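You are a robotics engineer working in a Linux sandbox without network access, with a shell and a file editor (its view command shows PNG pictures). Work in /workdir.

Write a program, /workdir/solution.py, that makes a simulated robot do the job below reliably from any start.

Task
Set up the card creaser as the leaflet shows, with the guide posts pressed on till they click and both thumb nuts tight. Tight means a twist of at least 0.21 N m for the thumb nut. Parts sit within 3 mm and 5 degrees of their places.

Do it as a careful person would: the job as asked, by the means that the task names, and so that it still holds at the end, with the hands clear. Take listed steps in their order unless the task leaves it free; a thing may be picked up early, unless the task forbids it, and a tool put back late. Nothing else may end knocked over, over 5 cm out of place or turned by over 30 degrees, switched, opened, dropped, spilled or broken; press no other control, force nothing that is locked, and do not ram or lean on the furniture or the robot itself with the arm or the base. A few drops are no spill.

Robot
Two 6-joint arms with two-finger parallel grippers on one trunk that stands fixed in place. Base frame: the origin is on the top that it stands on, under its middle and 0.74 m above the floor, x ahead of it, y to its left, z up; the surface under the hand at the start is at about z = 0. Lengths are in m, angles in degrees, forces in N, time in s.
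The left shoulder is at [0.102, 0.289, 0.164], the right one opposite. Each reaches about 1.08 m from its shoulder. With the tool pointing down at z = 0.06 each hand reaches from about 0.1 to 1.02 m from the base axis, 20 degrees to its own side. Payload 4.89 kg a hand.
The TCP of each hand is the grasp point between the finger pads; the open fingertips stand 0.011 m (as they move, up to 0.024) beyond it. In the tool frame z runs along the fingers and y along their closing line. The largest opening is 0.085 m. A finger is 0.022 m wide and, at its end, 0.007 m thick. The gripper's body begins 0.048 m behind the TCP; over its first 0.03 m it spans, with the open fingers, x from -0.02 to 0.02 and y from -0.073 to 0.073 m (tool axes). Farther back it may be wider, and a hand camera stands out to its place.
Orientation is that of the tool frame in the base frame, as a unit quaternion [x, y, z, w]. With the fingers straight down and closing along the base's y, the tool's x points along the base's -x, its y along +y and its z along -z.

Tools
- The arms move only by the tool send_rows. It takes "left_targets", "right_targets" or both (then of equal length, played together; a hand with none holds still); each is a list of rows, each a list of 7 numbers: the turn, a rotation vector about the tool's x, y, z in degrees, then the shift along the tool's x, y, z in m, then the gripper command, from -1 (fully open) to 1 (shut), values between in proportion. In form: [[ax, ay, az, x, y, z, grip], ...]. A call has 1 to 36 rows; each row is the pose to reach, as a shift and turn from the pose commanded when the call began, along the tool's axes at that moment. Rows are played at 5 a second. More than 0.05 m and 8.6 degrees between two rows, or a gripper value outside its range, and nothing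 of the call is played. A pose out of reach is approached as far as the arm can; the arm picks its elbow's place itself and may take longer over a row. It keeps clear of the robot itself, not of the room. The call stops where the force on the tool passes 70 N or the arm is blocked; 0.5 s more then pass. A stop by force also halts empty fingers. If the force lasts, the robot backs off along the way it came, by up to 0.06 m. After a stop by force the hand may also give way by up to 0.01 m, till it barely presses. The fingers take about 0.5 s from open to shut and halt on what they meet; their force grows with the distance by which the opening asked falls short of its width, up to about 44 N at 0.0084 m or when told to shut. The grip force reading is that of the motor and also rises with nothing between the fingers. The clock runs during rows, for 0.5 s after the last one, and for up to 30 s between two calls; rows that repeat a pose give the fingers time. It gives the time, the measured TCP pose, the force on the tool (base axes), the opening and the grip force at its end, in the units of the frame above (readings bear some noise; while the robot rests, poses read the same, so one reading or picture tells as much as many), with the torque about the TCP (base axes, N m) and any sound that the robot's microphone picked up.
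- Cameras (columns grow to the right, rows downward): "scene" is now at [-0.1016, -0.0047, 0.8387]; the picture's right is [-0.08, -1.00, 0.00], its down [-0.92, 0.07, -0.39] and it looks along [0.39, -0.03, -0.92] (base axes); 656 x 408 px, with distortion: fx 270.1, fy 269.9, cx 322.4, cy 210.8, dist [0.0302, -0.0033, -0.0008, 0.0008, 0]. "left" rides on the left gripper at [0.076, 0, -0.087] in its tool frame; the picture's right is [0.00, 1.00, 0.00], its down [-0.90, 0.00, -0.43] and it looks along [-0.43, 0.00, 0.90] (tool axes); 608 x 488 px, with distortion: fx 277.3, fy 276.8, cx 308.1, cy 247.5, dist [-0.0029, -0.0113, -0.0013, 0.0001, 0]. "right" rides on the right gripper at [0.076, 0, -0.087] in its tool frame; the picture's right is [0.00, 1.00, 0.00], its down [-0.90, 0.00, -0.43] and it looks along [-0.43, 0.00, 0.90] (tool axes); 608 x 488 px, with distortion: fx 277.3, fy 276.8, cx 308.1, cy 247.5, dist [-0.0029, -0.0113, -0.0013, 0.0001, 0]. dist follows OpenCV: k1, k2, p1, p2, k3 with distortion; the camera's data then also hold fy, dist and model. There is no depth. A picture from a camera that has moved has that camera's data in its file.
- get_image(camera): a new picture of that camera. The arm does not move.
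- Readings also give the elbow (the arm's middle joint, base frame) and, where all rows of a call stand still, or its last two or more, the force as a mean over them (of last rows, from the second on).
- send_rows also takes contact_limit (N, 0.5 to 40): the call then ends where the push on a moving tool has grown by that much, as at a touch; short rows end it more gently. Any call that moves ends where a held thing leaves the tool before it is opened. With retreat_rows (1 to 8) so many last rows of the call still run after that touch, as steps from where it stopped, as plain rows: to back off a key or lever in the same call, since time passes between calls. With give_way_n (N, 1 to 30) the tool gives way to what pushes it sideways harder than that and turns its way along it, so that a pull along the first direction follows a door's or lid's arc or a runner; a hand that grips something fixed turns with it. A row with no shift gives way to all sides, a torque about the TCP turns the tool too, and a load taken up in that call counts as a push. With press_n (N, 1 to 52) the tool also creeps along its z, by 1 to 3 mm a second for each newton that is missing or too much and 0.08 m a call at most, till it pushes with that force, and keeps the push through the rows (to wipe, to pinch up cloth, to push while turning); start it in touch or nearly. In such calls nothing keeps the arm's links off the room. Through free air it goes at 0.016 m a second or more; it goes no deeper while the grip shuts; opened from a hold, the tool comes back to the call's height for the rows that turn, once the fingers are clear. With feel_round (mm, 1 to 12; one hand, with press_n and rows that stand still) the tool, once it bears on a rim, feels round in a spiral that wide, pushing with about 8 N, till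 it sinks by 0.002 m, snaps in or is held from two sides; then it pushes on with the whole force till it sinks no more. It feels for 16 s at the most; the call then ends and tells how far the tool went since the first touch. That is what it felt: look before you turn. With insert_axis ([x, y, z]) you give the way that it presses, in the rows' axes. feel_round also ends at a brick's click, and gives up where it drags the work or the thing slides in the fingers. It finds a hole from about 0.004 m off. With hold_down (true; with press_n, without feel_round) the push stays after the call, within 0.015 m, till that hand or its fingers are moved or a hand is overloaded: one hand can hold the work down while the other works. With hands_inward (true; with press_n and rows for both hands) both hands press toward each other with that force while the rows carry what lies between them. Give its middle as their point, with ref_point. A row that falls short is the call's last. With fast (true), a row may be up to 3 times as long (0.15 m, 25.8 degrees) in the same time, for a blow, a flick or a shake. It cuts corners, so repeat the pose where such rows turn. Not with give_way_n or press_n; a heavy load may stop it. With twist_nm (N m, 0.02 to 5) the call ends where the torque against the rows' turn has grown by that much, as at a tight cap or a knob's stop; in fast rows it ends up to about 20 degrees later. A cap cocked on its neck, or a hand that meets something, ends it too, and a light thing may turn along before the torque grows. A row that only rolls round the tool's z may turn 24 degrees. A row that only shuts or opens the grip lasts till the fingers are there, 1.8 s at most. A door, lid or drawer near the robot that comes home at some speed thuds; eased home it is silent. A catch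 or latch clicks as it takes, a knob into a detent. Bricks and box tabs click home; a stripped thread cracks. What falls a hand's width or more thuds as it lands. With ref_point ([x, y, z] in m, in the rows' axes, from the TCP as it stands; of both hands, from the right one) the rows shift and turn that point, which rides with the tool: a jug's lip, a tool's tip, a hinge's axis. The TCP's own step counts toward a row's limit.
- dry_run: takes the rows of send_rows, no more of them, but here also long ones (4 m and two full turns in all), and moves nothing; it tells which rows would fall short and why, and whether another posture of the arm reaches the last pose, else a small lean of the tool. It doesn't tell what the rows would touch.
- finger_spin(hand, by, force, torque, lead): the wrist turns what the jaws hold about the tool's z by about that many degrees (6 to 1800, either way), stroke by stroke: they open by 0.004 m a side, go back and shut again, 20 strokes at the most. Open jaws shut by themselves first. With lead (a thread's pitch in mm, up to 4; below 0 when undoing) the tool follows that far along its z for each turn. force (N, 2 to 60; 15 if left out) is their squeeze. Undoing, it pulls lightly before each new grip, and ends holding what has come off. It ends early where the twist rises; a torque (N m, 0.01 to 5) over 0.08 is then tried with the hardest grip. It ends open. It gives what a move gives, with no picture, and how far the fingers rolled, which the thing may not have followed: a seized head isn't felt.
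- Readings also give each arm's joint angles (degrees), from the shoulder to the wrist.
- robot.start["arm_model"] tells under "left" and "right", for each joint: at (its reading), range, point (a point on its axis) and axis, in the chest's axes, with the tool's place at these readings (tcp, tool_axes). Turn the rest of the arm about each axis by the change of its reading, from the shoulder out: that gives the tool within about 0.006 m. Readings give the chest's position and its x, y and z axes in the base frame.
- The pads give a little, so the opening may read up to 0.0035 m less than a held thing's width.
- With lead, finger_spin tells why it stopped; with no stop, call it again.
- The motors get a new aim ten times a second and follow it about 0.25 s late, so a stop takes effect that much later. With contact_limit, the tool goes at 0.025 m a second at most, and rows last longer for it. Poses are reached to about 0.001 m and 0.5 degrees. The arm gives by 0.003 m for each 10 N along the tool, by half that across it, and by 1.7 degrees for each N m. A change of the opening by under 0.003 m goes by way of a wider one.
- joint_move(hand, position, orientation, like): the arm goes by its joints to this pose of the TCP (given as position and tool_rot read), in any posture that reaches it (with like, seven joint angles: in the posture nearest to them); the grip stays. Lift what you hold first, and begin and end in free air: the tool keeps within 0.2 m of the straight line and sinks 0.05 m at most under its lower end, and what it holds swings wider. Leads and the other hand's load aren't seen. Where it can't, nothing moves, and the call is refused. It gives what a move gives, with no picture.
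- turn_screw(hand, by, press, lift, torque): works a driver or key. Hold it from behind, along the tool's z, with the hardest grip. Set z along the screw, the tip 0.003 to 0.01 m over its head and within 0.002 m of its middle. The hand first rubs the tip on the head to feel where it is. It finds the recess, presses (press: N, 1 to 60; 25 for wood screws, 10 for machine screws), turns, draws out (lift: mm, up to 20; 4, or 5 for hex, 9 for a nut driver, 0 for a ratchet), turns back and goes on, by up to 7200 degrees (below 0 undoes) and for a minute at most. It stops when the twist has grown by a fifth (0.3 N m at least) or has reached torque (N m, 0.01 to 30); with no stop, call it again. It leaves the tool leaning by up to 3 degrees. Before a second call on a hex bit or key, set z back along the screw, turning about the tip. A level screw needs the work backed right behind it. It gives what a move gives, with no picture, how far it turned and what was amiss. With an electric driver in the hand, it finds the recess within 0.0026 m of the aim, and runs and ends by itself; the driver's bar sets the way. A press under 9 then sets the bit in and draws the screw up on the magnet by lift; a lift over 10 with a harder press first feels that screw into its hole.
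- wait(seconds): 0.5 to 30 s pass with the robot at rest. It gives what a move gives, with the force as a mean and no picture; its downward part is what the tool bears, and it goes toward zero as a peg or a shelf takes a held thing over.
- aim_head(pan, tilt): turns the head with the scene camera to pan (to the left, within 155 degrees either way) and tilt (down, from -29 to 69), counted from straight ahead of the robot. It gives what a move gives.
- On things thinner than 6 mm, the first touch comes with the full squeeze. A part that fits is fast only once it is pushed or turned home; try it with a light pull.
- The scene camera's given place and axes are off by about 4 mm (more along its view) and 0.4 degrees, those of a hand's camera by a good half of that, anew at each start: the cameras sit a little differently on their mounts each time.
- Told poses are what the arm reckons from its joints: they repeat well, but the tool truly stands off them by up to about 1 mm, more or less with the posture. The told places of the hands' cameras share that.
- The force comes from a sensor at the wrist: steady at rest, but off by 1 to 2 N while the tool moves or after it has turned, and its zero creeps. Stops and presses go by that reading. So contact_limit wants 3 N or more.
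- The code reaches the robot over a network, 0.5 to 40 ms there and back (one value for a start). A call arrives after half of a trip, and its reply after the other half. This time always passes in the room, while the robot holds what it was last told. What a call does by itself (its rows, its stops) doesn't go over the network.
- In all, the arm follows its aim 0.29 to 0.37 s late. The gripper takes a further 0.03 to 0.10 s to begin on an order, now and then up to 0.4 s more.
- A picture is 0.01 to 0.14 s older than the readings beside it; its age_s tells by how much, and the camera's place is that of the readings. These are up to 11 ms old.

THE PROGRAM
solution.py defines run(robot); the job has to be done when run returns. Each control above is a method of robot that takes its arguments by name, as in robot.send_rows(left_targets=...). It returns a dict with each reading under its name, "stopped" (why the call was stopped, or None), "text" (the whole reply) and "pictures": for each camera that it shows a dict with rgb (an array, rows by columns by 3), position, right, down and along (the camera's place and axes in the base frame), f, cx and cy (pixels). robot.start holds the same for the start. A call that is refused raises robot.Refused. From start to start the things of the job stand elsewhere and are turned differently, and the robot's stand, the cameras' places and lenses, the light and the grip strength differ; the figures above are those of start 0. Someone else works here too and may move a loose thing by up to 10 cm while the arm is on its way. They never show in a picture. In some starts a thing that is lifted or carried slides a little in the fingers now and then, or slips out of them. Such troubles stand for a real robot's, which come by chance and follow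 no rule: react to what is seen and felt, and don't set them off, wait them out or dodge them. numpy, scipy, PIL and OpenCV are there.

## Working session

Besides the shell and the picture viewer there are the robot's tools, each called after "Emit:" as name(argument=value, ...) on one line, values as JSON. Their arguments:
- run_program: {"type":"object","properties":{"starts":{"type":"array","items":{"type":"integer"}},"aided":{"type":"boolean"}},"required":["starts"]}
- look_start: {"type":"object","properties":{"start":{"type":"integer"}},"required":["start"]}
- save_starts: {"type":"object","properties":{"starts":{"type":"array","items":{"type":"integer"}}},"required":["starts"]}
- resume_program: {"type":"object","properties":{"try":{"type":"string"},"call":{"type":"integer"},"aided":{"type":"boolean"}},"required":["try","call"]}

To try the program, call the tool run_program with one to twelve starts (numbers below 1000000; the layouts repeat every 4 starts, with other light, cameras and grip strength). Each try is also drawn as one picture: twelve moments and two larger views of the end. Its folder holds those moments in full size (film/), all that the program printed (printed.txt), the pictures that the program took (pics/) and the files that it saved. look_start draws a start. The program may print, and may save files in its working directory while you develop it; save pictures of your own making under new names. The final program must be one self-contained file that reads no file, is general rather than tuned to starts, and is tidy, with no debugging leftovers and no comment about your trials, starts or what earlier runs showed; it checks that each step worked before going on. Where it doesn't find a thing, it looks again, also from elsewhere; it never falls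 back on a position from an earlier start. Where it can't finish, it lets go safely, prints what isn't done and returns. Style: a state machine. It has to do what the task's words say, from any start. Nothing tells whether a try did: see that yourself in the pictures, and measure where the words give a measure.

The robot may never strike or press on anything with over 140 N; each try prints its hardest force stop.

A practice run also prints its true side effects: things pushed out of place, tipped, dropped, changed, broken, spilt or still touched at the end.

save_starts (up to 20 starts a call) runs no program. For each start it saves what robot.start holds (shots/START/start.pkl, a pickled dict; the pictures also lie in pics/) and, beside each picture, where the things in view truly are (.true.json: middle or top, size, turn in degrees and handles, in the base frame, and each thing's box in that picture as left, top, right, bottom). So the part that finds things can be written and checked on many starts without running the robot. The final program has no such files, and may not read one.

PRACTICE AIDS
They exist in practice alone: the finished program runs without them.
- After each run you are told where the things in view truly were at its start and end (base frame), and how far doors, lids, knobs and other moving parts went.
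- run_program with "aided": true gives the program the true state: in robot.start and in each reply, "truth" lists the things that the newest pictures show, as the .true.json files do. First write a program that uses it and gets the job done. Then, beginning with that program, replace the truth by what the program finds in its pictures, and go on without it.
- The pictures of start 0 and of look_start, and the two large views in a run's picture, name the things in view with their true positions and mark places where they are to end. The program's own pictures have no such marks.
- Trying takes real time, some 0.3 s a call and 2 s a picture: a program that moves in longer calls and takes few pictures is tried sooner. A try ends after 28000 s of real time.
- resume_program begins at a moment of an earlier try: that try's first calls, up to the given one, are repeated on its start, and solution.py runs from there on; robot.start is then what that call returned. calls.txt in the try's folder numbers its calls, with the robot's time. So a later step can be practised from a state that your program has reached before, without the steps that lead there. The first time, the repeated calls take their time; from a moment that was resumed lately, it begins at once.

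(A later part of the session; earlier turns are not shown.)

View /workdir/runs/020_start46/film.png

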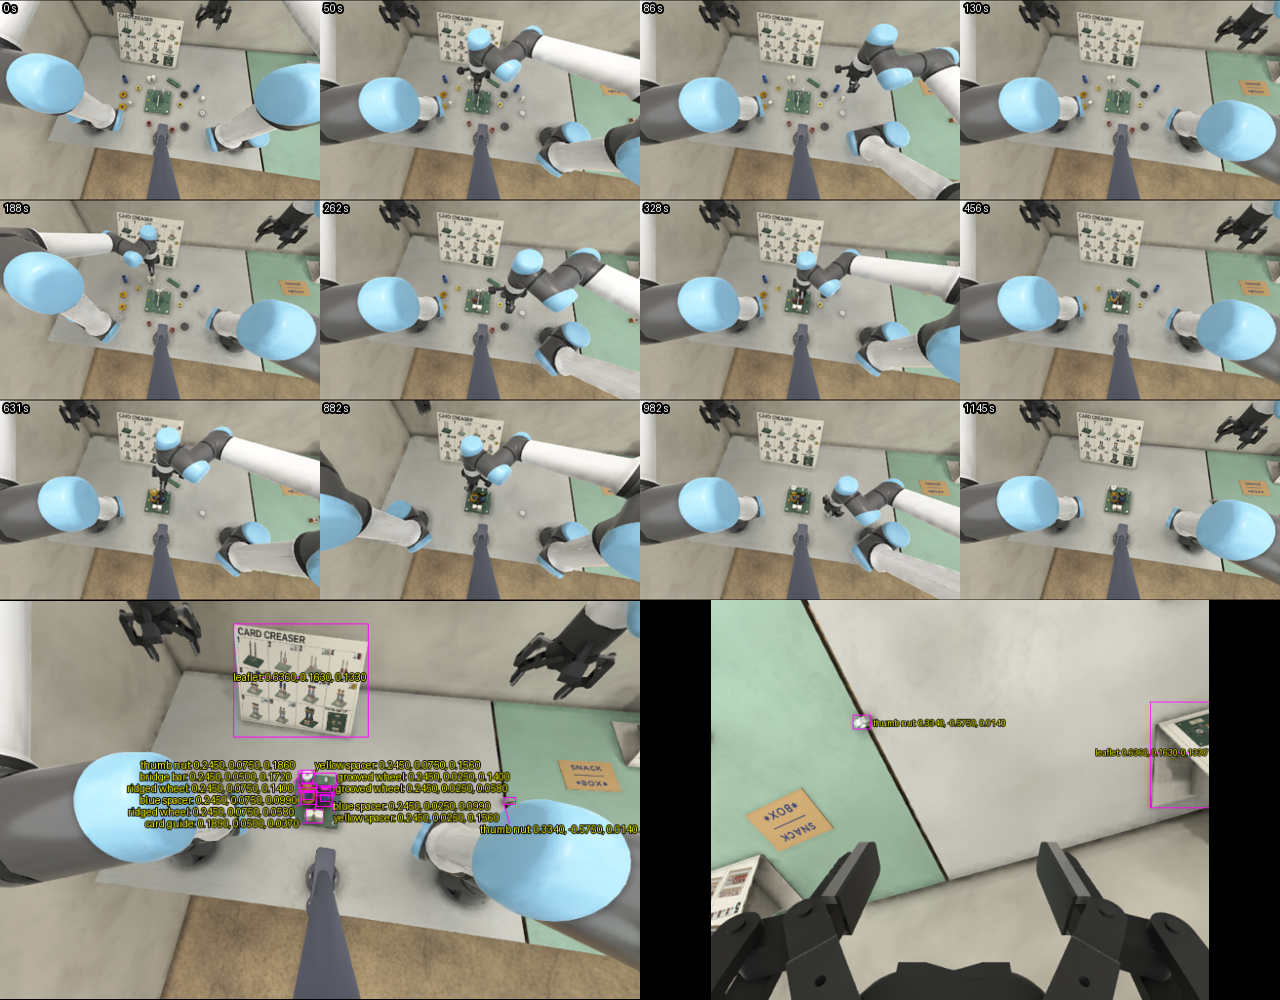

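```bash
cd /workdir; wc -l src/*.py; cat src/10_shapes.py src/20_things.py
```

```text
  160 src/10_shapes.py
  188 src/20_things.py
  127 src/30_view.py
  234 src/40_find.py
  228 src/50_arm.py
   93 src/60_table.py
   62 src/65_grasp.py
  531 src/70_job.py
 1623 total
"""Sets up the card creaser: posts, card guide, spacers, wheels, bridge bar and thumb nuts.

Things are found by fitting edge models to the pictures of the hand cameras, which are calibrated
on the base plate. Lengths are in metres and angles in degrees.
"""
from dataclasses import dataclass, field, replace
from functools import lru_cache
from itertools import combinations, product

import cv2
import numpy as np
from scipy.ndimage import maximum_filter
from scipy.spatial.transform import Rotation as Rot

UP = np.array([0.0, 0.0, 1.0])


# ---------------------------------------------------------------- geometry

def vec(*values):
    return np.array(values, float)


def turn(axis, angle):
    return Rot.from_euler(axis, angle, degrees=True)


def wrap(angle, period=360.0):
    return (angle + period / 2) % period - period / 2


def heading(direction):
    return float(np.degrees(np.arctan2(direction[1], direction[0])))


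def gap(a, b):
    """Distance between two points as seen from above."""
    return float(np.hypot(a[0] - b[0], a[1] - b[1]))


def best_first(costed):
    return [item for _, item in sorted(costed, key=lambda entry: entry[0])]


@dataclass
class Pose:
    at: np.ndarray
    rot: Rot = field(default_factory=Rot.identity)

    def __call__(self, points):
        return self.rot.apply(points) + self.at

    def __mul__(self, other):
        return Pose(self(other.at), self.rot * other.rot)

    def inv(self):
        return Pose(-self.rot.inv().apply(self.at), self.rot.inv())

    def moved(self, shift):
        return Pose(self.at + shift, self.rot)

    def nudged(self, step):
        """Shifted by step[:3] and turned about its own origin by the rotation vector step[3:]."""
        return Pose(self.at + step[:3], Rot.from_rotvec(step[3:]) * self.rot)

    @property
    def yaw(self):
        return heading(self.rot.apply([1, 0, 0]))

    @property
    def tilt(self):
        return float(np.degrees(np.arccos(np.clip(self.rot.apply(UP)[2], -1, 1))))


# ---------------------------------------------------------------- edge models
# An edge is an array of rows [point (3), tangent (3), weight]; edges(eye) gives those seen from eye.

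EDGE_STEP = 0.0025


def line_edge(start, end, weight):
    length = np.linalg.norm(end - start)
    count = int(round(length / EDGE_STEP)) - 1
    if count < 1:
        return np.zeros((0, 7))
    points = start + np.outer(np.arange(1, count + 1) / (count + 1), end - start)
    return np.c_[points, np.tile([*(end - start) / length, weight], (count, 1))]


def arc_edge(centre, radius, weight, middle=0.0, half=np.pi):
    count = int(2 * half * max(radius, 0.006) / EDGE_STEP)
    a = middle + half * ((2 * np.arange(count) + 1) / max(count, 1) - 1)
    c, s, o = np.cos(a), np.sin(a), np.zeros(count)
    return np.c_[centre + radius * np.c_[c, s, o], -s, c, o, o + weight]


@dataclass
class Cylinder:
    radius: float
    low: float
    high: float
    bores: tuple = (0.0, 0.0)
    xy: tuple = (0.0, 0.0)
    weights: tuple = (1.0, 0.7, 0.4)    # the face in view, the flanks, the rim of the other face

    def edges(self, eye):
        face, flank, rim = self.weights
        middle = np.radians(heading(eye[:2] - self.xy))
        half = np.arccos(min(1.0, self.radius / max(gap(eye, self.xy), 1e-9)))
        found = []
        for z, bore, outward in zip((self.low, self.high), self.bores, (-1, 1)):
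            centre = vec(*self.xy, z)
            if outward * (eye[2] - z) > 0.25 * gap(eye, self.xy):       # a face seen edge on shows as a rim
                found += [arc_edge(centre, r, face) for r in (self.radius, bore) if r]
            else:
                found.append(arc_edge(centre, self.radius, rim, middle, half))
        for a in (middle - half, middle + half) if half > 0.5 else ():
            xy = self.xy + self.radius * vec(np.cos(a), np.sin(a))
            found.append(line_edge(vec(*xy, self.low), vec(*xy, self.high), flank))
        return np.vstack(found)


@dataclass
class Prism:
    corners: list                       # convex, counterclockwise
    low: float
    high: float
    holes: tuple = ()                   # (x, y, radius)
    weights: tuple = (1.0, 0.4, 0.3)    # the face in view, the upright edges, the rim of the other face

    def edges(self, eye):
        face, flank, rim = self.weights
        starts = np.array(self.corners, float)
        ends = np.roll(starts, -1, axis=0)
        facing = ((eye[:2] - starts) * (ends - starts)[:, ::-1] * [1, -1]).sum(1) > 0
        found = []
        for z, seen in ((self.low, eye[2] < self.low), (self.high, eye[2] > self.high)):
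            found += [line_edge(vec(*a, z), vec(*b, z), face if seen else rim)
                      for a, b, front in zip(starts, ends, facing) if seen or front]
            found += [arc_edge(vec(x, y, z), r, face) for x, y, r in self.holes if seen]
        found += [line_edge(vec(*a, self.low), vec(*a, self.high), flank)
                  for a, front in zip(starts, facing | np.roll(facing, 1)) if front]
        return np.vstack(found)


def rectangle(x, y):
    return [(x, -y), (x, y), (-x, y), (-x, -y)]


BY_SHADE, BY_COLOUR = vec(1.0, 0.25, 0.3), vec(0.45, 1.0, 0.7)


@dataclass
class Model:
    solids: list
    gains: np.ndarray                   # how much brightness, red-green and yellow-blue count for its edges

    def edges(self, eye):
        found = np.vstack([solid.edges(eye) for solid in self.solids])
        return found[found[:, 6] > 0]


# ---------------------------------------------------------------- the gripper

FULL_OPENING = 0.0852


def fingertip(opening):
    """How far the fingertips stand beyond the TCP; they swing on links."""
    return 0.0235 - 0.0572 * (1 - np.sqrt(1 - ((opening / 2 - 0.007) / 0.0572) ** 2))


def slab(x, *profile):
    """Corners of a convex body in the tool frame: a profile of (y, z) points drawn out between two x."""
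    return np.array([(xi, y, z) for xi in x for y, z in profile])


def finger_blocks(opening):
    y, z = opening / 2, fingertip(opening)
    side = [slab((-0.011, 0.011), (y, z), (y + 0.007, z), (y + 0.013, z - 0.022), (y + 0.013, z - 0.038), (y, z - 0.038)),
            slab((-0.0137, 0.0137), (y + 0.007, z - 0.038), (y + 0.018, z - 0.036), (y + 0.036, z - 0.05),
                 (0.073, -0.075), (0.06, -0.09), (0.02, -0.09)),
            slab((-0.02, 0.02), (y + 0.001, z - 0.043), (y + 0.013, z - 0.038), (0.02, -0.085), (0.006, -0.085))]
    palm = slab((-0.02, 0.014), (-0.04, -0.052), (0.04, -0.052), (0.04, -0.09), (-0.04, -0.09))
    return side + [block * [1, -1, 1] for block in side] + [palm]


@lru_cache(maxsize=32)
def hand_points(opening):
    """Points all over the hand, with its camera and the wrist behind it, in the tool frame."""
    boxes = [((-0.038, 0.038), 0.038, -0.084, -0.16), ((-0.054, -0.03), 0.017, -0.083, -0.122),
             ((0.038, 0.098), 0.014, -0.083, -0.118), ((-0.05, 0.05), 0.05, -0.17, -0.32)]
    blocks = finger_blocks(opening) + [slab(x, (-y, near), (y, near), (y, far), (-y, far)) for x, y, near, far in boxes]
    return np.vstack([np.linspace(a, b, int(np.linalg.norm(b - a) / 0.007) + 2)
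                      for block in blocks for a, b in combinations(block, 2)])


def tool_turn(yaw, lean=0.0):
    """Fingers down; at yaw 0 they close along y, with the camera on the robot's side. lean lowers the camera."""
    return turn("z", yaw) * turn("y", 180 - lean)


@dataclass
class Column:
    """An obstacle: a rectangle with rounded corners that reaches from the table up to top."""
    place: Pose
    half: tuple
    radius: float
    top: float

    def distance(self, points):
        outside = np.maximum(np.abs(self.place.inv()(points)[:, :2]) - self.half, 0)
        return float(np.maximum(np.linalg.norm(outside, axis=1) - self.radius, points[:, 2] - self.top).min())


def pillar(xy, radius, top):
    return Column(Pose(vec(*xy[:2], 0)), (0, 0), radius, top)


def clearance(points, columns):
    middle, extent = points.mean(0), np.ptp(points[:, :2], axis=0).max()
    near = [c for c in columns if gap(c.place.at, middle) < extent + max(c.half) + c.radius + 0.1]
    return min([column.distance(points) for column in near], default=1.0)


# ---------------------------------------------------------------- the creaser and its parts
# The plate's frame has its origin on the table and y toward the amber dot.

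PLATE_HALF, PLATE_TOP = 0.08, 0.014
SHAFT_Y, SHAFT_RADIUS, SHOULDER, STUD_TOP = 0.0255, 0.008, 0.165, 0.191
DOT_Y, PIN_TOP = 0.064, 0.026
SCREWS = rectangle(0.0659, 0.0659)
POST_PINS, GUIDE_PINS = [(0.056, -0.0106), (0.056, 0.0106)], [(-0.056, -0.018), (-0.056, 0.018)]
PLATE = Model([Prism(rectangle(PLATE_HALF, PLATE_HALF), 0, PLATE_TOP, ((0, DOT_Y, 0.007), (0, -DOT_Y, 0.007)), (0.5, 0, 0))]
              + [Cylinder(0.006, PLATE_TOP, 0.02, xy=xy, weights=(1, 0, 0)) for xy in SCREWS], BY_COLOUR)
SHAFTS = Model([Cylinder(radius, low, high, xy=(0, y), weights=(1, 0.6, 0)) for y in (SHAFT_Y, -SHAFT_Y)
                for radius, low, high in ((SHAFT_RADIUS, 0.11, 0.1643), (0.004, 0.175, 0.1895))], BY_COLOUR)


@dataclass(eq=False)
class Kind:
    """A kind of part. It stands on z = 0 of its own frame, with its length along x."""
    name: str
    model: Model
    size: tuple
    grip: float                         # height of the fingertips over its underside
    hue: tuple                          # bounds on red-green and yellow-blue, each over brightness
    shade: tuple = (0.0, 9.0)           # bounds on its brightness over the table's
    bore: float = 0.0
    sure: float = 0.78                  # the agreement of edges at which it counts as seen
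    underside: Model = None             # what shows on top when it stands on its head; None if both ends are alike

    @property
    def round(self):
        return self.size[0] == self.size[1]

    @property
    def height(self):
        return self.size[2]

    @property
    def middle(self):
        return UP * self.height / 2

    def skin(self):
        """Points just inside the material, to read its colour at."""
        if self.round:
            ring = arc_edge(np.zeros(3), (self.size[0] / 2 + self.bore) / 2, 1)[:, :2]
        else:
            ring = np.array(list(product((-0.42, -0.3, 0.3, 0.42), (-0.25, 0.25)))) * self.size[:2]
        return np.array([(*xy, z * self.height) for xy in ring for z in (0.05, 0.95)])

    def corners(self):
        """Points whose hull holds the part."""
        ring = arc_edge(np.zeros(3), self.size[0] / 2, 1)[:, :2] if self.round else rectangle(*np.divide(self.size[:2], 2))
        return np.array([(*xy, z) for xy in ring for z in (0, self.height)])

    def resting(self, rot):
        """The pose in which it rests on the table, turned by rot, with its middle over the origin."""
        return Pose(vec(*-rot.apply(self.middle)[:2], -rot.apply(self.corners())[:, 2].min()), rot)

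    def postures(self, fallen):
        """How it may rest, each with the yaws that look different."""
        ends = (0, 180) if fallen and self.underside else (0,)
        found = [(turn("x", end), [0] if self.round else range(0, 180, 6)) for end in ends]
        if fallen:
            found += [(turn(axis, 90), range(0, 180 * len(ends), 8)) for axis in ("y" if self.round else "yx")]
        return [(self.resting(rot), yaws) for rot, yaws in found]

    def flipped(self, pose):
        return pose * Pose(UP * self.height, turn("x", 180))


def rings(radius, *places):
    return Model([Cylinder(radius, 0, 0, xy=xy, weights=(1, 0, 0.01)) for xy in places], BY_SHADE)


def spacer(name, height, grip, hue):
    model = Model([Cylinder(0.014, 0, height, (0.0085, 0.0085))], BY_COLOUR)
    return Kind(name, model, (0.028, 0.028, height), grip, hue, bore=0.0085)


NEUTRAL = ((-0.12, 0.12), (-0.3, 0.3))
GREEN = ((-0.9, -0.15), (-0.35, 0.35))
GLOSSY_GREEN = ((-0.9, -0.07), (-0.35, 0.35))
GUIDE_JAW = [(0.028, -0.012), (0.028, 0.012), (0.007, 0.012), (0.001, 0.002), (0.001, -0.002), (0.007, -0.012)]

RED = spacer("red spacer", 0.037, 0.024, ((0.45, 3.0), (0.0, 1.5)))
BLUE = spacer("blue spacer", 0.068, 0.048, ((-0.9, -0.1), (-2.0, -0.35)))
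YELLOW = spacer("yellow spacer", 0.018, 0.002, ((-0.1, 0.27), (0.3, 1.0)))
RIDGED = Kind("ridged wheel", Model([Cylinder(0.023, 0, 0.014, (0.009, 0.009), weights=(1, 0, 0)),
                                     Cylinder(0.025, 0.0065, 0.0075, weights=(0, 0, 0.3))], BY_COLOUR),
              (0.05, 0.05, 0.014), 0.002, ((0.05, 0.6), (0.5, 1.5)), bore=0.009, sure=0.62)
GROOVED = Kind("grooved wheel", Model([Cylinder(0.0247, 0, 0.014, (0.0092, 0.0092))], BY_SHADE),
               (0.05, 0.05, 0.014), 0.002, NEUTRAL, (0.0, 0.75), bore=0.009, sure=0.72)
POST = Kind("guide post", Model([Cylinder(0.0098, 0, 0.047, (0.004, 0), weights=(1, 1, 0.5))], BY_SHADE),
            (0.02, 0.02, 0.048), 0.022, NEUTRAL, (0.8, 1.9), bore=0.003, sure=0.54, underside=rings(0.004, (0, 0)))
NUT = Kind("thumb nut", Model([Cylinder(0.0145, 0.005, 0.017, (0, 0.0045))], BY_SHADE),
           (0.03, 0.03, 0.017), 0.004, NEUTRAL, (0.3, 2.2), bore=0.0045, sure=0.58, underside=rings(0.009, (0, 0)))
GUIDE = Kind("card guide", Model([Prism([(s * x, s * y) for x, y in GUIDE_JAW], 0, 0.045, weights=(1, 0.3, 0.2))
                                  for s in (1, -1)], BY_SHADE), (0.056, 0.024, 0.045), 0.019, NEUTRAL, (0.9, 9.0),
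             sure=0.5, underside=rings(0.0035, (0.018, 0), (-0.018, 0)))
BAR = Kind("bridge bar", Model([Prism(rectangle(0.05, 0.014), 0, 0.012, ((SHAFT_Y, 0, 0.0046), (-SHAFT_Y, 0, 0.0046)))],
                               BY_COLOUR), (0.1, 0.028, 0.012), 0.0015, GREEN)
KINDS = (POST, GUIDE, RED, RIDGED, GROOVED, BLUE, YELLOW, BAR, NUT)


@dataclass
class Step:
    kind: Kind
    seat: Pose                          # where the part belongs, in the plate's frame

    def __str__(self):
        y = self.seat.at[1]
        return self.kind.name + ("" if y == 0 else " on the amber side" if y > 0 else " on the black side")


def leaflet_steps():
    """The order of the leaflet. Within a pair, the side last worked on comes first."""
    across = turn("z", -90)
    steps = [Step(POST, Pose(vec(*pin, PLATE_TOP))) for pin in POST_PINS]
    steps.append(Step(GUIDE, Pose(vec(*np.mean(GUIDE_PINS, axis=0), PLATE_TOP), across)))
    level, order = PLATE_TOP, 1
    for pair in ((RED, RED), (RIDGED, GROOVED), (BLUE, BLUE), (RIDGED, GROOVED), (YELLOW, YELLOW)):
        steps += [Step(kind, Pose(vec(0, y, level))) for kind, y in zip(pair, (SHAFT_Y, -SHAFT_Y))][::order]
        level, order = level + pair[0].height, -order
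    steps.append(Step(BAR, Pose(vec(0, 0, SHOULDER), across)))
    return steps + [Step(NUT, Pose(vec(0, y, SHOULDER + BAR.height))) for y in (SHAFT_Y, -SHAFT_Y)]
```

```bash
cd /workdir; cat src/30_view.py src/40_find.py
```

```text
# ---------------------------------------------------------------- pictures

CAMERA_MOUNT = Pose(vec(0.0757, 0.0, -0.0863), Rot.from_euler("xyz", [-25.5, 0, 90], degrees=True))
TONES = np.float32([[1 / 3, 1 / 3, 1 / 3], [1, -1, 0], [0.5, 0.5, -1]])


def slopes_of(image):
    return [cv2.Sobel(image, cv2.CV_32F, i, 1 - i, scale=1 / 8) for i in (1, 0)]


class View:
    """One picture and the pose of its camera. A hand camera's pose is taken from the tool's."""

    def __init__(self, picture, tcp=None, mount=CAMERA_MOUNT, opening=0.0):
        self.lens = [picture["f"], picture.get("fy", picture["f"]), picture["cx"], picture["cy"]]
        self.dist = list(picture.get("dist", [0.0] * 5))
        self.image = cv2.GaussianBlur(np.asarray(picture["rgb"], np.float32), (0, 0), 0.8)
        self.tones = self.image @ TONES.T
        self.dx, self.dy = slopes_of(self.tones)
        self.grain = np.percentile(np.hypot(self.dx, self.dy), 40, axis=(0, 1))
        self.free = np.ones(self.image.shape[:2], np.float32)       # where edges may be looked for
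        self.bare = self.free.copy()                                # where the table's colour may be read
        axes = Rot.from_matrix(np.array([picture["right"], picture["down"], picture["along"]]).T)
        self.camera = Pose(np.array(picture["position"], float), axes)
        if tcp is not None:
            self.tool = Pose(tcp, axes * CAMERA_MOUNT.rot.inv())
            self.camera = self.tool * mount
            for block in finger_blocks(opening):
                self.cover(self.tool(block))

    def cover(self, corners, mask=None):
        """Marks what a convex body hides as not to be looked at."""
        if self.camera.inv()(corners)[:, 2].min() > 0.005:
            hull = cv2.convexHull(np.round(self.project(corners)).astype(np.int32))
            cv2.fillConvexPoly(self.free if mask is None else mask, hull, 0.0)

    def project(self, points, camera=None):
        q = (camera or self.camera).inv()(np.reshape(points, (-1, 3)))
        x, y = np.clip(q[:, :2] / np.maximum(q[:, 2:], 1e-4), -1.7, 1.7).T
        k1, k2, p1, p2, k3 = self.dist
        r2 = x * x + y * y
        gain = 1 + r2 * (k1 + r2 * (k2 + r2 * k3))
        u = x * gain + 2 * p1 * x * y + p2 * (r2 + 2 * x * x)
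        v = y * gain + 2 * p2 * x * y + p1 * (r2 + 2 * y * y)
        return np.c_[u, v] * self.lens[:2] + self.lens[2:]

    @staticmethod
    def sample(image, uv):
        uv = np.asarray(uv, np.float32)
        grid = uv if uv.ndim == 3 else uv[:, None]
        values = cv2.remap(image, np.ascontiguousarray(grid), None, cv2.INTER_LINEAR)
        return values if uv.ndim == 3 else values[:, 0]

    def from_above(self, xs, ys, z):
        """The picture laid flat on the level z, with rows along y, and where it is valid."""
        x, y = np.meshgrid(xs, ys)
        uv = self.project(np.dstack([x, y, np.full_like(x, z)])).reshape(*x.shape, 2)
        return self.sample(self.tones, uv), self.sample(self.free, uv) > 0.99

    def trace(self, model, pose):
        """The model's edge points in view: their places on the model, pixels, normals and weights."""
        edges = model.edges(pose.inv()(self.camera.at))
        uv = self.project(pose(edges[:, :3]))
        along = self.project(pose(edges[:, :3] + 0.001 * edges[:, 3:6])) - uv
        normals = along[:, ::-1] * [1, -1] / np.maximum(np.linalg.norm(along, axis=1, keepdims=True), 1e-9)
        return edges[:, :3], uv, normals, edges[:, 6] * (self.sample(self.free, uv) > 0.99), edges[:, 6].sum()

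    def noise_floor(self, model, tones):
        return 1.5 * np.linalg.norm(self.grain * model.gains) + 0.007 * tones[..., 0]

    def edge_profiles(self, model, uv, normals, offsets):
        """The contrast across each edge point at the offsets, and how edge-like it is, from -1 to 1."""
        grid = uv[:, None] + offsets[None, :, None] * normals[:, None]
        dx, dy = self.sample(self.dx, grid) * model.gains, self.sample(self.dy, grid) * model.gains
        nx, ny = normals.T[:, :, None, None]
        across, along = ((dx * nx + dy * ny) ** 2).sum(2), ((dy * nx - dx * ny) ** 2).sum(2)
        floor = self.noise_floor(model, self.sample(self.tones, grid))
        return np.sqrt(across), (across - 2 * along) / (across + 2 * along + floor ** 2)

    def match(self, model, pose, reach):
        """Pairs the model's edge points with edges of the picture within reach pixels."""
        points, uv, normals, weights, _ = self.trace(model, pose)
        offsets = np.arange(-reach, reach + 0.1, 0.5)
        contrast, likeness = self.edge_profiles(model, uv, normals, offsets)
        before, here, after = contrast[:, :-2], contrast[:, 1:-1], contrast[:, 2:]
        merit = ((here >= before) & (here > after)) * here * np.maximum(likeness[:, 1:-1], 0)
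        merit = merit * np.exp(-(offsets[1:-1] / reach) ** 2)
        pick = np.arange(len(uv)), merit.argmax(1)
        shift = 0.25 * (before - after)[pick] / np.minimum((before - 2 * here + after)[pick], -1e-6)
        found = uv + (offsets[1:-1][pick[1]] + np.clip(shift, -0.5, 0.5))[:, None] * normals
        weights = weights * (self.sample(self.free, found) > 0.99)
        return points, found, normals, weights * np.maximum(likeness[:, 1:-1][pick], 0) * (merit[pick] > 0)

    def agreement(self, model, pose):
        """How well the picture bears out the model's edges, up to 1, and the share of them in view."""
        _, uv, normals, weights, total = self.trace(model, pose)
        likeness = self.edge_profiles(model, uv, normals, vec(-0.7, 0, 0.7))[1].max(1)
        return float(likeness @ weights / max(weights.sum(), 1e-6)), float(weights.sum() / total)


def solve(misfit, weights, spread, tolerance):
    """Robust least squares near zero for misfit(step), each unknown held back by its spread."""
    base = misfit(np.zeros(len(spread)))
    slopes = np.zeros((len(base), len(spread)))
    for i in np.flatnonzero(spread):
        slopes[:, i] = (misfit(np.eye(len(spread))[i] * 1e-4) - base) * spread[i] / 1e-4
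    step = np.zeros(len(spread))
    for _ in range(6):
        trust = weights / (1 + ((base + slopes @ step) / tolerance) ** 2)
        step = -np.linalg.solve(slopes.T @ (slopes * trust[:, None]) + np.eye(len(spread)), slopes.T @ (base * trust))
    return step * spread


def fit(view, model, pose, spread, frame=None, reaches=(5, 3, 2, 2)):
    """Moves a model onto its edges in a view. spread frees its six motions in the frame's axes."""
    axes = (frame or Rot.identity()).as_matrix()
    for reach in reaches:
        points, found, normals, weights = view.match(model, pose, reach)

        def stepped(step):
            return pose.nudged(np.r_[axes @ step[:3], axes @ step[3:]])

        pose = stepped(solve(lambda step: ((view.project(stepped(step)(points)) - found) * normals).sum(1),
                             weights, np.array(spread, float), reach / 4))
    return pose


# ---------------------------------------------------------------- finding things

GRID = 0.0015


@dataclass(eq=False)
class Sighting:
    kind: Kind
    pose: Pose
    score: float
    range: float = 0.0
    proof: float = 0.0                  # how plainly it showed which of its ends is which

    @property
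    def centre(self):
        return self.pose(self.kind.middle)

    @property
    def axis(self):
        return self.pose.rot.apply(UP)

    @property
    def lying(self):
        return 45 < self.pose.tilt < 135

    @property
    def facing(self):
        """The heading of its upright axis if it lies, else that of its length."""
        return heading(self.axis) if self.lying else self.pose.yaw

    @property
    def sure(self):
        return float(np.clip(self.kind.sure, 0.6, 0.66)) if self.lying else self.kind.sure


def likely_poses(view, model, rest, yaws, area, count):
    """Where in the area the model, lying as rest says and turned by one of the yaws, best suits the edges."""
    edges = model.edges(rest.inv()(UP * 50))
    points, tangents = rest(edges[:, :3]), rest.rot.apply(edges[:, 3:6])
    level = float(np.median(points[:, 2]))
    reach = int(np.abs(points[:, :2]).max() * 1.42 / GRID) + 3
    xs, ys = (np.arange(low - reach * GRID, high + reach * GRID, GRID) for low, high in area)
    flat, valid = view.from_above(xs, ys, level)
    dx, dy = (slope * np.float32(model.gains) for slope in slopes_of(flat))
    valid = cv2.erode(valid.astype(np.float32), np.ones((3, 3)))
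    norm = valid / ((dx * dx + dy * dy).sum(2) + (0.7 * view.noise_floor(model, flat)) ** 2)
    lie = [np.float32(part.sum(2) * norm) for part in (dy * dy - dx * dx, -2 * dx * dy)]
    best, best_yaw = np.full(valid.shape, -1.0), np.zeros(valid.shape)
    for yaw in yaws:
        where = np.round(turn("z", yaw).apply(points)[:, 1::-1] / GRID).astype(int) + reach
        twice = 2 * (np.arctan2(tangents[:, 1], tangents[:, 0]) + np.radians(yaw))
        total = 0
        for image, wave in zip(lie, (np.cos(twice), np.sin(twice))):
            kernel = np.zeros((2 * reach + 1,) * 2, np.float32)
            np.add.at(kernel, tuple(where.T), wave * edges[:, 6] / edges[:, 6].sum())
            total = total + cv2.filter2D(image, -1, cv2.GaussianBlur(kernel, (0, 0), 0.6))
        best_yaw[total > best] = yaw
        best = np.maximum(best, total)
    best[:reach] = best[-reach:] = best[:, :reach] = best[:, -reach:] = -1
    peaks = np.argwhere((best == maximum_filter(best, 9)) & (best > 0.22))
    peaks = sorted(map(tuple, peaks), key=lambda peak: -best[peak])[:count]
    return [Pose(vec(xs[j], ys[i], 0), turn("z", best_yaw[i, j])) * rest for i, j in peaks]


def colour_of(view, points):
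    uv = view.project(points)
    uv = uv[view.sample(view.free, uv) > 0.99]
    return np.median(view.sample(view.image, uv), axis=0) + 1 if len(uv) else np.ones(3)


def table_colour(view, centre, radius):
    for margins in ((0.012, 0.03, 0.05), (0.08, 0.11)):
        points = np.vstack([arc_edge(vec(*centre[:2], 0), radius + margin, 1)[:, :3] for margin in margins])
        bare = view.sample(view.bare, view.project(points)) > 0.99
        if bare.mean() > 0.3:
            break
    return colour_of(view, points[bare] if bare.any() else points)


def tone(colour, white):
    """Brightness over that of white, and red-green and yellow-blue over brightness."""
    shade, red, yellow = TONES @ (colour / white)
    return shade, red / shade, yellow / shade


def within(values, bounds):
    return all(low <= value <= high for value, (low, high) in zip(values, bounds))


def tone_of(view, kind, pose):
    skin = pose(kind.skin())
    white = table_colour(view, pose(kind.middle), max(kind.size) / 2)
    return tone(colour_of(view, skin[skin[:, 2] >= skin[:, 2].mean()]), white)


def has_colour(view, kind, pose):
    return within(tone_of(view, kind, pose), (kind.shade, *kind.hue))


def square(centre, half):
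    return [(c - half, c + half) for c in centre[:2]]


def fit_resting(view, kind, pose):
    """Fits a part that rests on the table to the view, from a pose near its own."""
    spins = not (kind.round and (pose.tilt < 10 or pose.tilt > 170))
    return fit(view, kind.model, pose, [0.003, 0.003, 0, 0, 0, 0.1 * spins], reaches=(3, 2, 2))


def fit_again(view, part):
    """Fits a known part to the view of a hand over it. That shows a lying one end on, so it stays put lengthwise."""
    pose = (fit(view, part.kind.model, part.pose, [0, 0.003, 0, 0, 0, 0.1], turn("z", part.facing), (3, 2, 2))
            if part.lying else fit_resting(view, part.kind, part.pose))
    return replace(part, pose=pose), view.agreement(part.kind.model, pose)[0] / part.sure


def judge(view, kind, pose):
    """Rates the guess that such a part rests about there, by its edges and its colour."""
    pose = fit_resting(view, kind, pose)
    score, share = view.agreement(kind.model, pose)
    plausible = share > 0.55 and has_colour(view, kind, pose)
    return Sighting(kind, pose, score * plausible * min(1.0, 0.55 + 0.6 * share),
                    float(np.linalg.norm(view.camera.at - pose.at)))


def overlap(view, a, b):
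    """Whether two sightings claim much the same pixels, or some of the same table."""
    def shared(outline):
        hulls = [cv2.convexHull(np.float32(outline(part.pose(part.kind.corners())))) for part in (a, b)]
        return cv2.intersectConvexConvex(*hulls)[0] / min(map(cv2.contourArea, hulls))

    return shared(view.project) > 0.55 or shared(lambda corners: 1000 * corners[:, :2]) > 0.15


def is_same(a, b):
    """Whether two sightings put the same kind at much the same place and in the same posture, but for its ends."""
    return a.kind is b.kind and gap(a.centre, b.centre) < 0.012 and abs(a.axis @ b.axis) > 0.9


def right_way_up(view, part, earlier):
    """Tells a part's ends apart by the one toward the camera, unless they showed more plainly earlier."""
    def facing(pose):
        eye = pose.inv()(view.camera.at)
        return -eye[2] / np.linalg.norm(eye)

    kind = part.kind
    if not kind.underside:
        return part
    toward, away = sorted((part.pose, kind.flipped(part.pose)), key=facing, reverse=True)
    mark = fit(view, kind.underside, fit_resting(view, kind, toward), [0.002, 0.002, 0.0005, 0, 0, 0], reaches=(4, 3, 2))
    marked = facing(toward) > 0.25 and view.agreement(kind.underside, mark)[0] > 0.5
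    pose, proof = toward if marked else away, facing(toward) + 0.2 * marked
    for old in earlier:
        if is_same(old, part) and min(old.proof, 0.7) > proof:
            pose, proof = toward if old.axis @ toward.rot.apply(UP) > 0 else away, old.proof
    return replace(part, pose=fit_resting(view, kind, pose), proof=proof)


def is_borne(pose, kind, level, plate, fallen):
    """Whether there is something under a part at that level; one that fell may lean on the plate's edge."""
    inside = PLATE_HALF - np.abs(plate.inv()(pose(kind.middle))[:2]).max()
    return inside > 0.005 if level else inside < (0.005 if fallen else -0.006)


def find_parts(view, kinds, area, plate, fallen):
    """All guesses at parts of these kinds in the area; fallen kinds may lie any way, and on the plate too."""
    found = []
    for kind in kinds:
        for (rest, yaws), level in product(kind.postures(kind in fallen), (0, PLATE_TOP) if kind in fallen else (0,)):
            poses = [pose for pose in likely_poses(view, kind.model, rest.moved(UP * level), yaws, area, 40)
                     if is_borne(pose, kind, level, plate, kind in fallen) and has_colour(view, kind, pose)]
            found += [judge(view, kind, pose) for pose in poses[:10]]
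    return found


def is_seated(view, kind, seat):
    pose = fit(view, kind.model, seat, [0.0004, 0.0004, 0.002, 0, 0, 0 if kind.round else 0.03], reaches=(2, 2))
    score, share = view.agreement(kind.model, pose)
    enough = 0.12 if kind is GROOVED else 0.35      # the black wheel stands out little from the plate
    return score > enough and share > 0.7 and np.linalg.norm(pose.at - seat.at) < 0.004


def find_plate(view, area):
    """The plate's pose, turned by its amber dot; None where the view doesn't show it."""
    best, best_score = None, 0.3
    face = np.array([(x, y, PLATE_TOP) for x, y in rectangle(0.04, 0.055) + rectangle(0.068, 0.045)])
    for rough in likely_poses(view, PLATE, Pose(np.zeros(3)), range(0, 180, 4), area, 6):
        white = table_colour(view, rough.at, 1.3 * PLATE_HALF)
        turns = [rough * Pose(np.zeros(3), turn("z", 90 * k)) for k in range(4)]
        amber = [tone(colour_of(view, pose(vec(0, DOT_Y, PLATE_TOP))), white)[2] for pose in turns]
        pose = fit(view, PLATE, turns[int(np.argmax(amber))], [0.005, 0.005, 0, 0, 0, 0.05])
        score = view.agreement(PLATE, pose)[0]
        if score > best_score and max(amber) > 0.25 and within(tone(colour_of(view, pose(face)), white)[1:], GLOSSY_GREEN):
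            best, best_score = pose, score
    return best


def calibrate(views, plate):
    """The plate's pose and the camera's mount that together explain views taken with the hand turned."""
    mount = CAMERA_MOUNT
    spread = np.r_[0.01, 0.01, 0, 0, 0, 0.1, [0.003] * 3, [0.002] * 3]
    for reach, models in [(r, [PLATE]) for r in (10, 6, 3)] + [(r, [PLATE, SHAFTS]) for r in (5, 3, 2, 2)]:
        matches = [(view, *view.match(model, plate, reach)) for view in views for model in models]

        def misfit(step):
            return np.concatenate([
                ((view.project(plate.nudged(step[:6])(points), view.tool * mount.nudged(step[6:])) - found) * normals).sum(1)
                for view, points, found, normals, _ in matches])

        step = solve(misfit, np.concatenate([match[-1] for match in matches]), spread, reach / 4)
        plate, mount = plate.nudged(step[:6]), mount.nudged(step[6:])
        for view in views:
            view.camera = view.tool * mount
    return plate, mount


def find_held(view, kind, expected):
    """A held part's pose in the tool frame. It counts as sunk, or as swung, only where that suits the picture better."""
    def best_fit(xs, zs, spread):
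        poses = [fit(view, kind.model, view.tool * expected.moved(vec(x, 0, z)), spread, view.tool.rot, (4, 3, 2, 2))
                 for x, z in product(xs, zs)]
        pose = max(poses, key=lambda pose: view.agreement(kind.model, pose)[0])
        return view.agreement(kind.model, pose)[0], view.tool.inv() * pose

    score, held = best_fit([0], [0], [0.002, 0.0003, 0, 0, 0, 0])
    sunk_score, sunk = best_fit([0], (0.002, 0.005, 0.008, 0.012), [0, 0.0003, 0.003, 0, 0, 0])
    if sunk_score > score + (-0.05 if held.at[0] > expected.at[0] + 0.001 else 0.1):
        score, held = sunk_score, sunk
    swung_score, swung = best_fit((-0.005, 0, 0.005), (-0.003, 0.002, 0.007), [0.003, 0.0003, 0.003, 0, 0.08, 0])
    if swung_score > max(score + 0.2, 0.8 * kind.sure):
        return swung
    return held if score > 0.4 * kind.sure else expected
```

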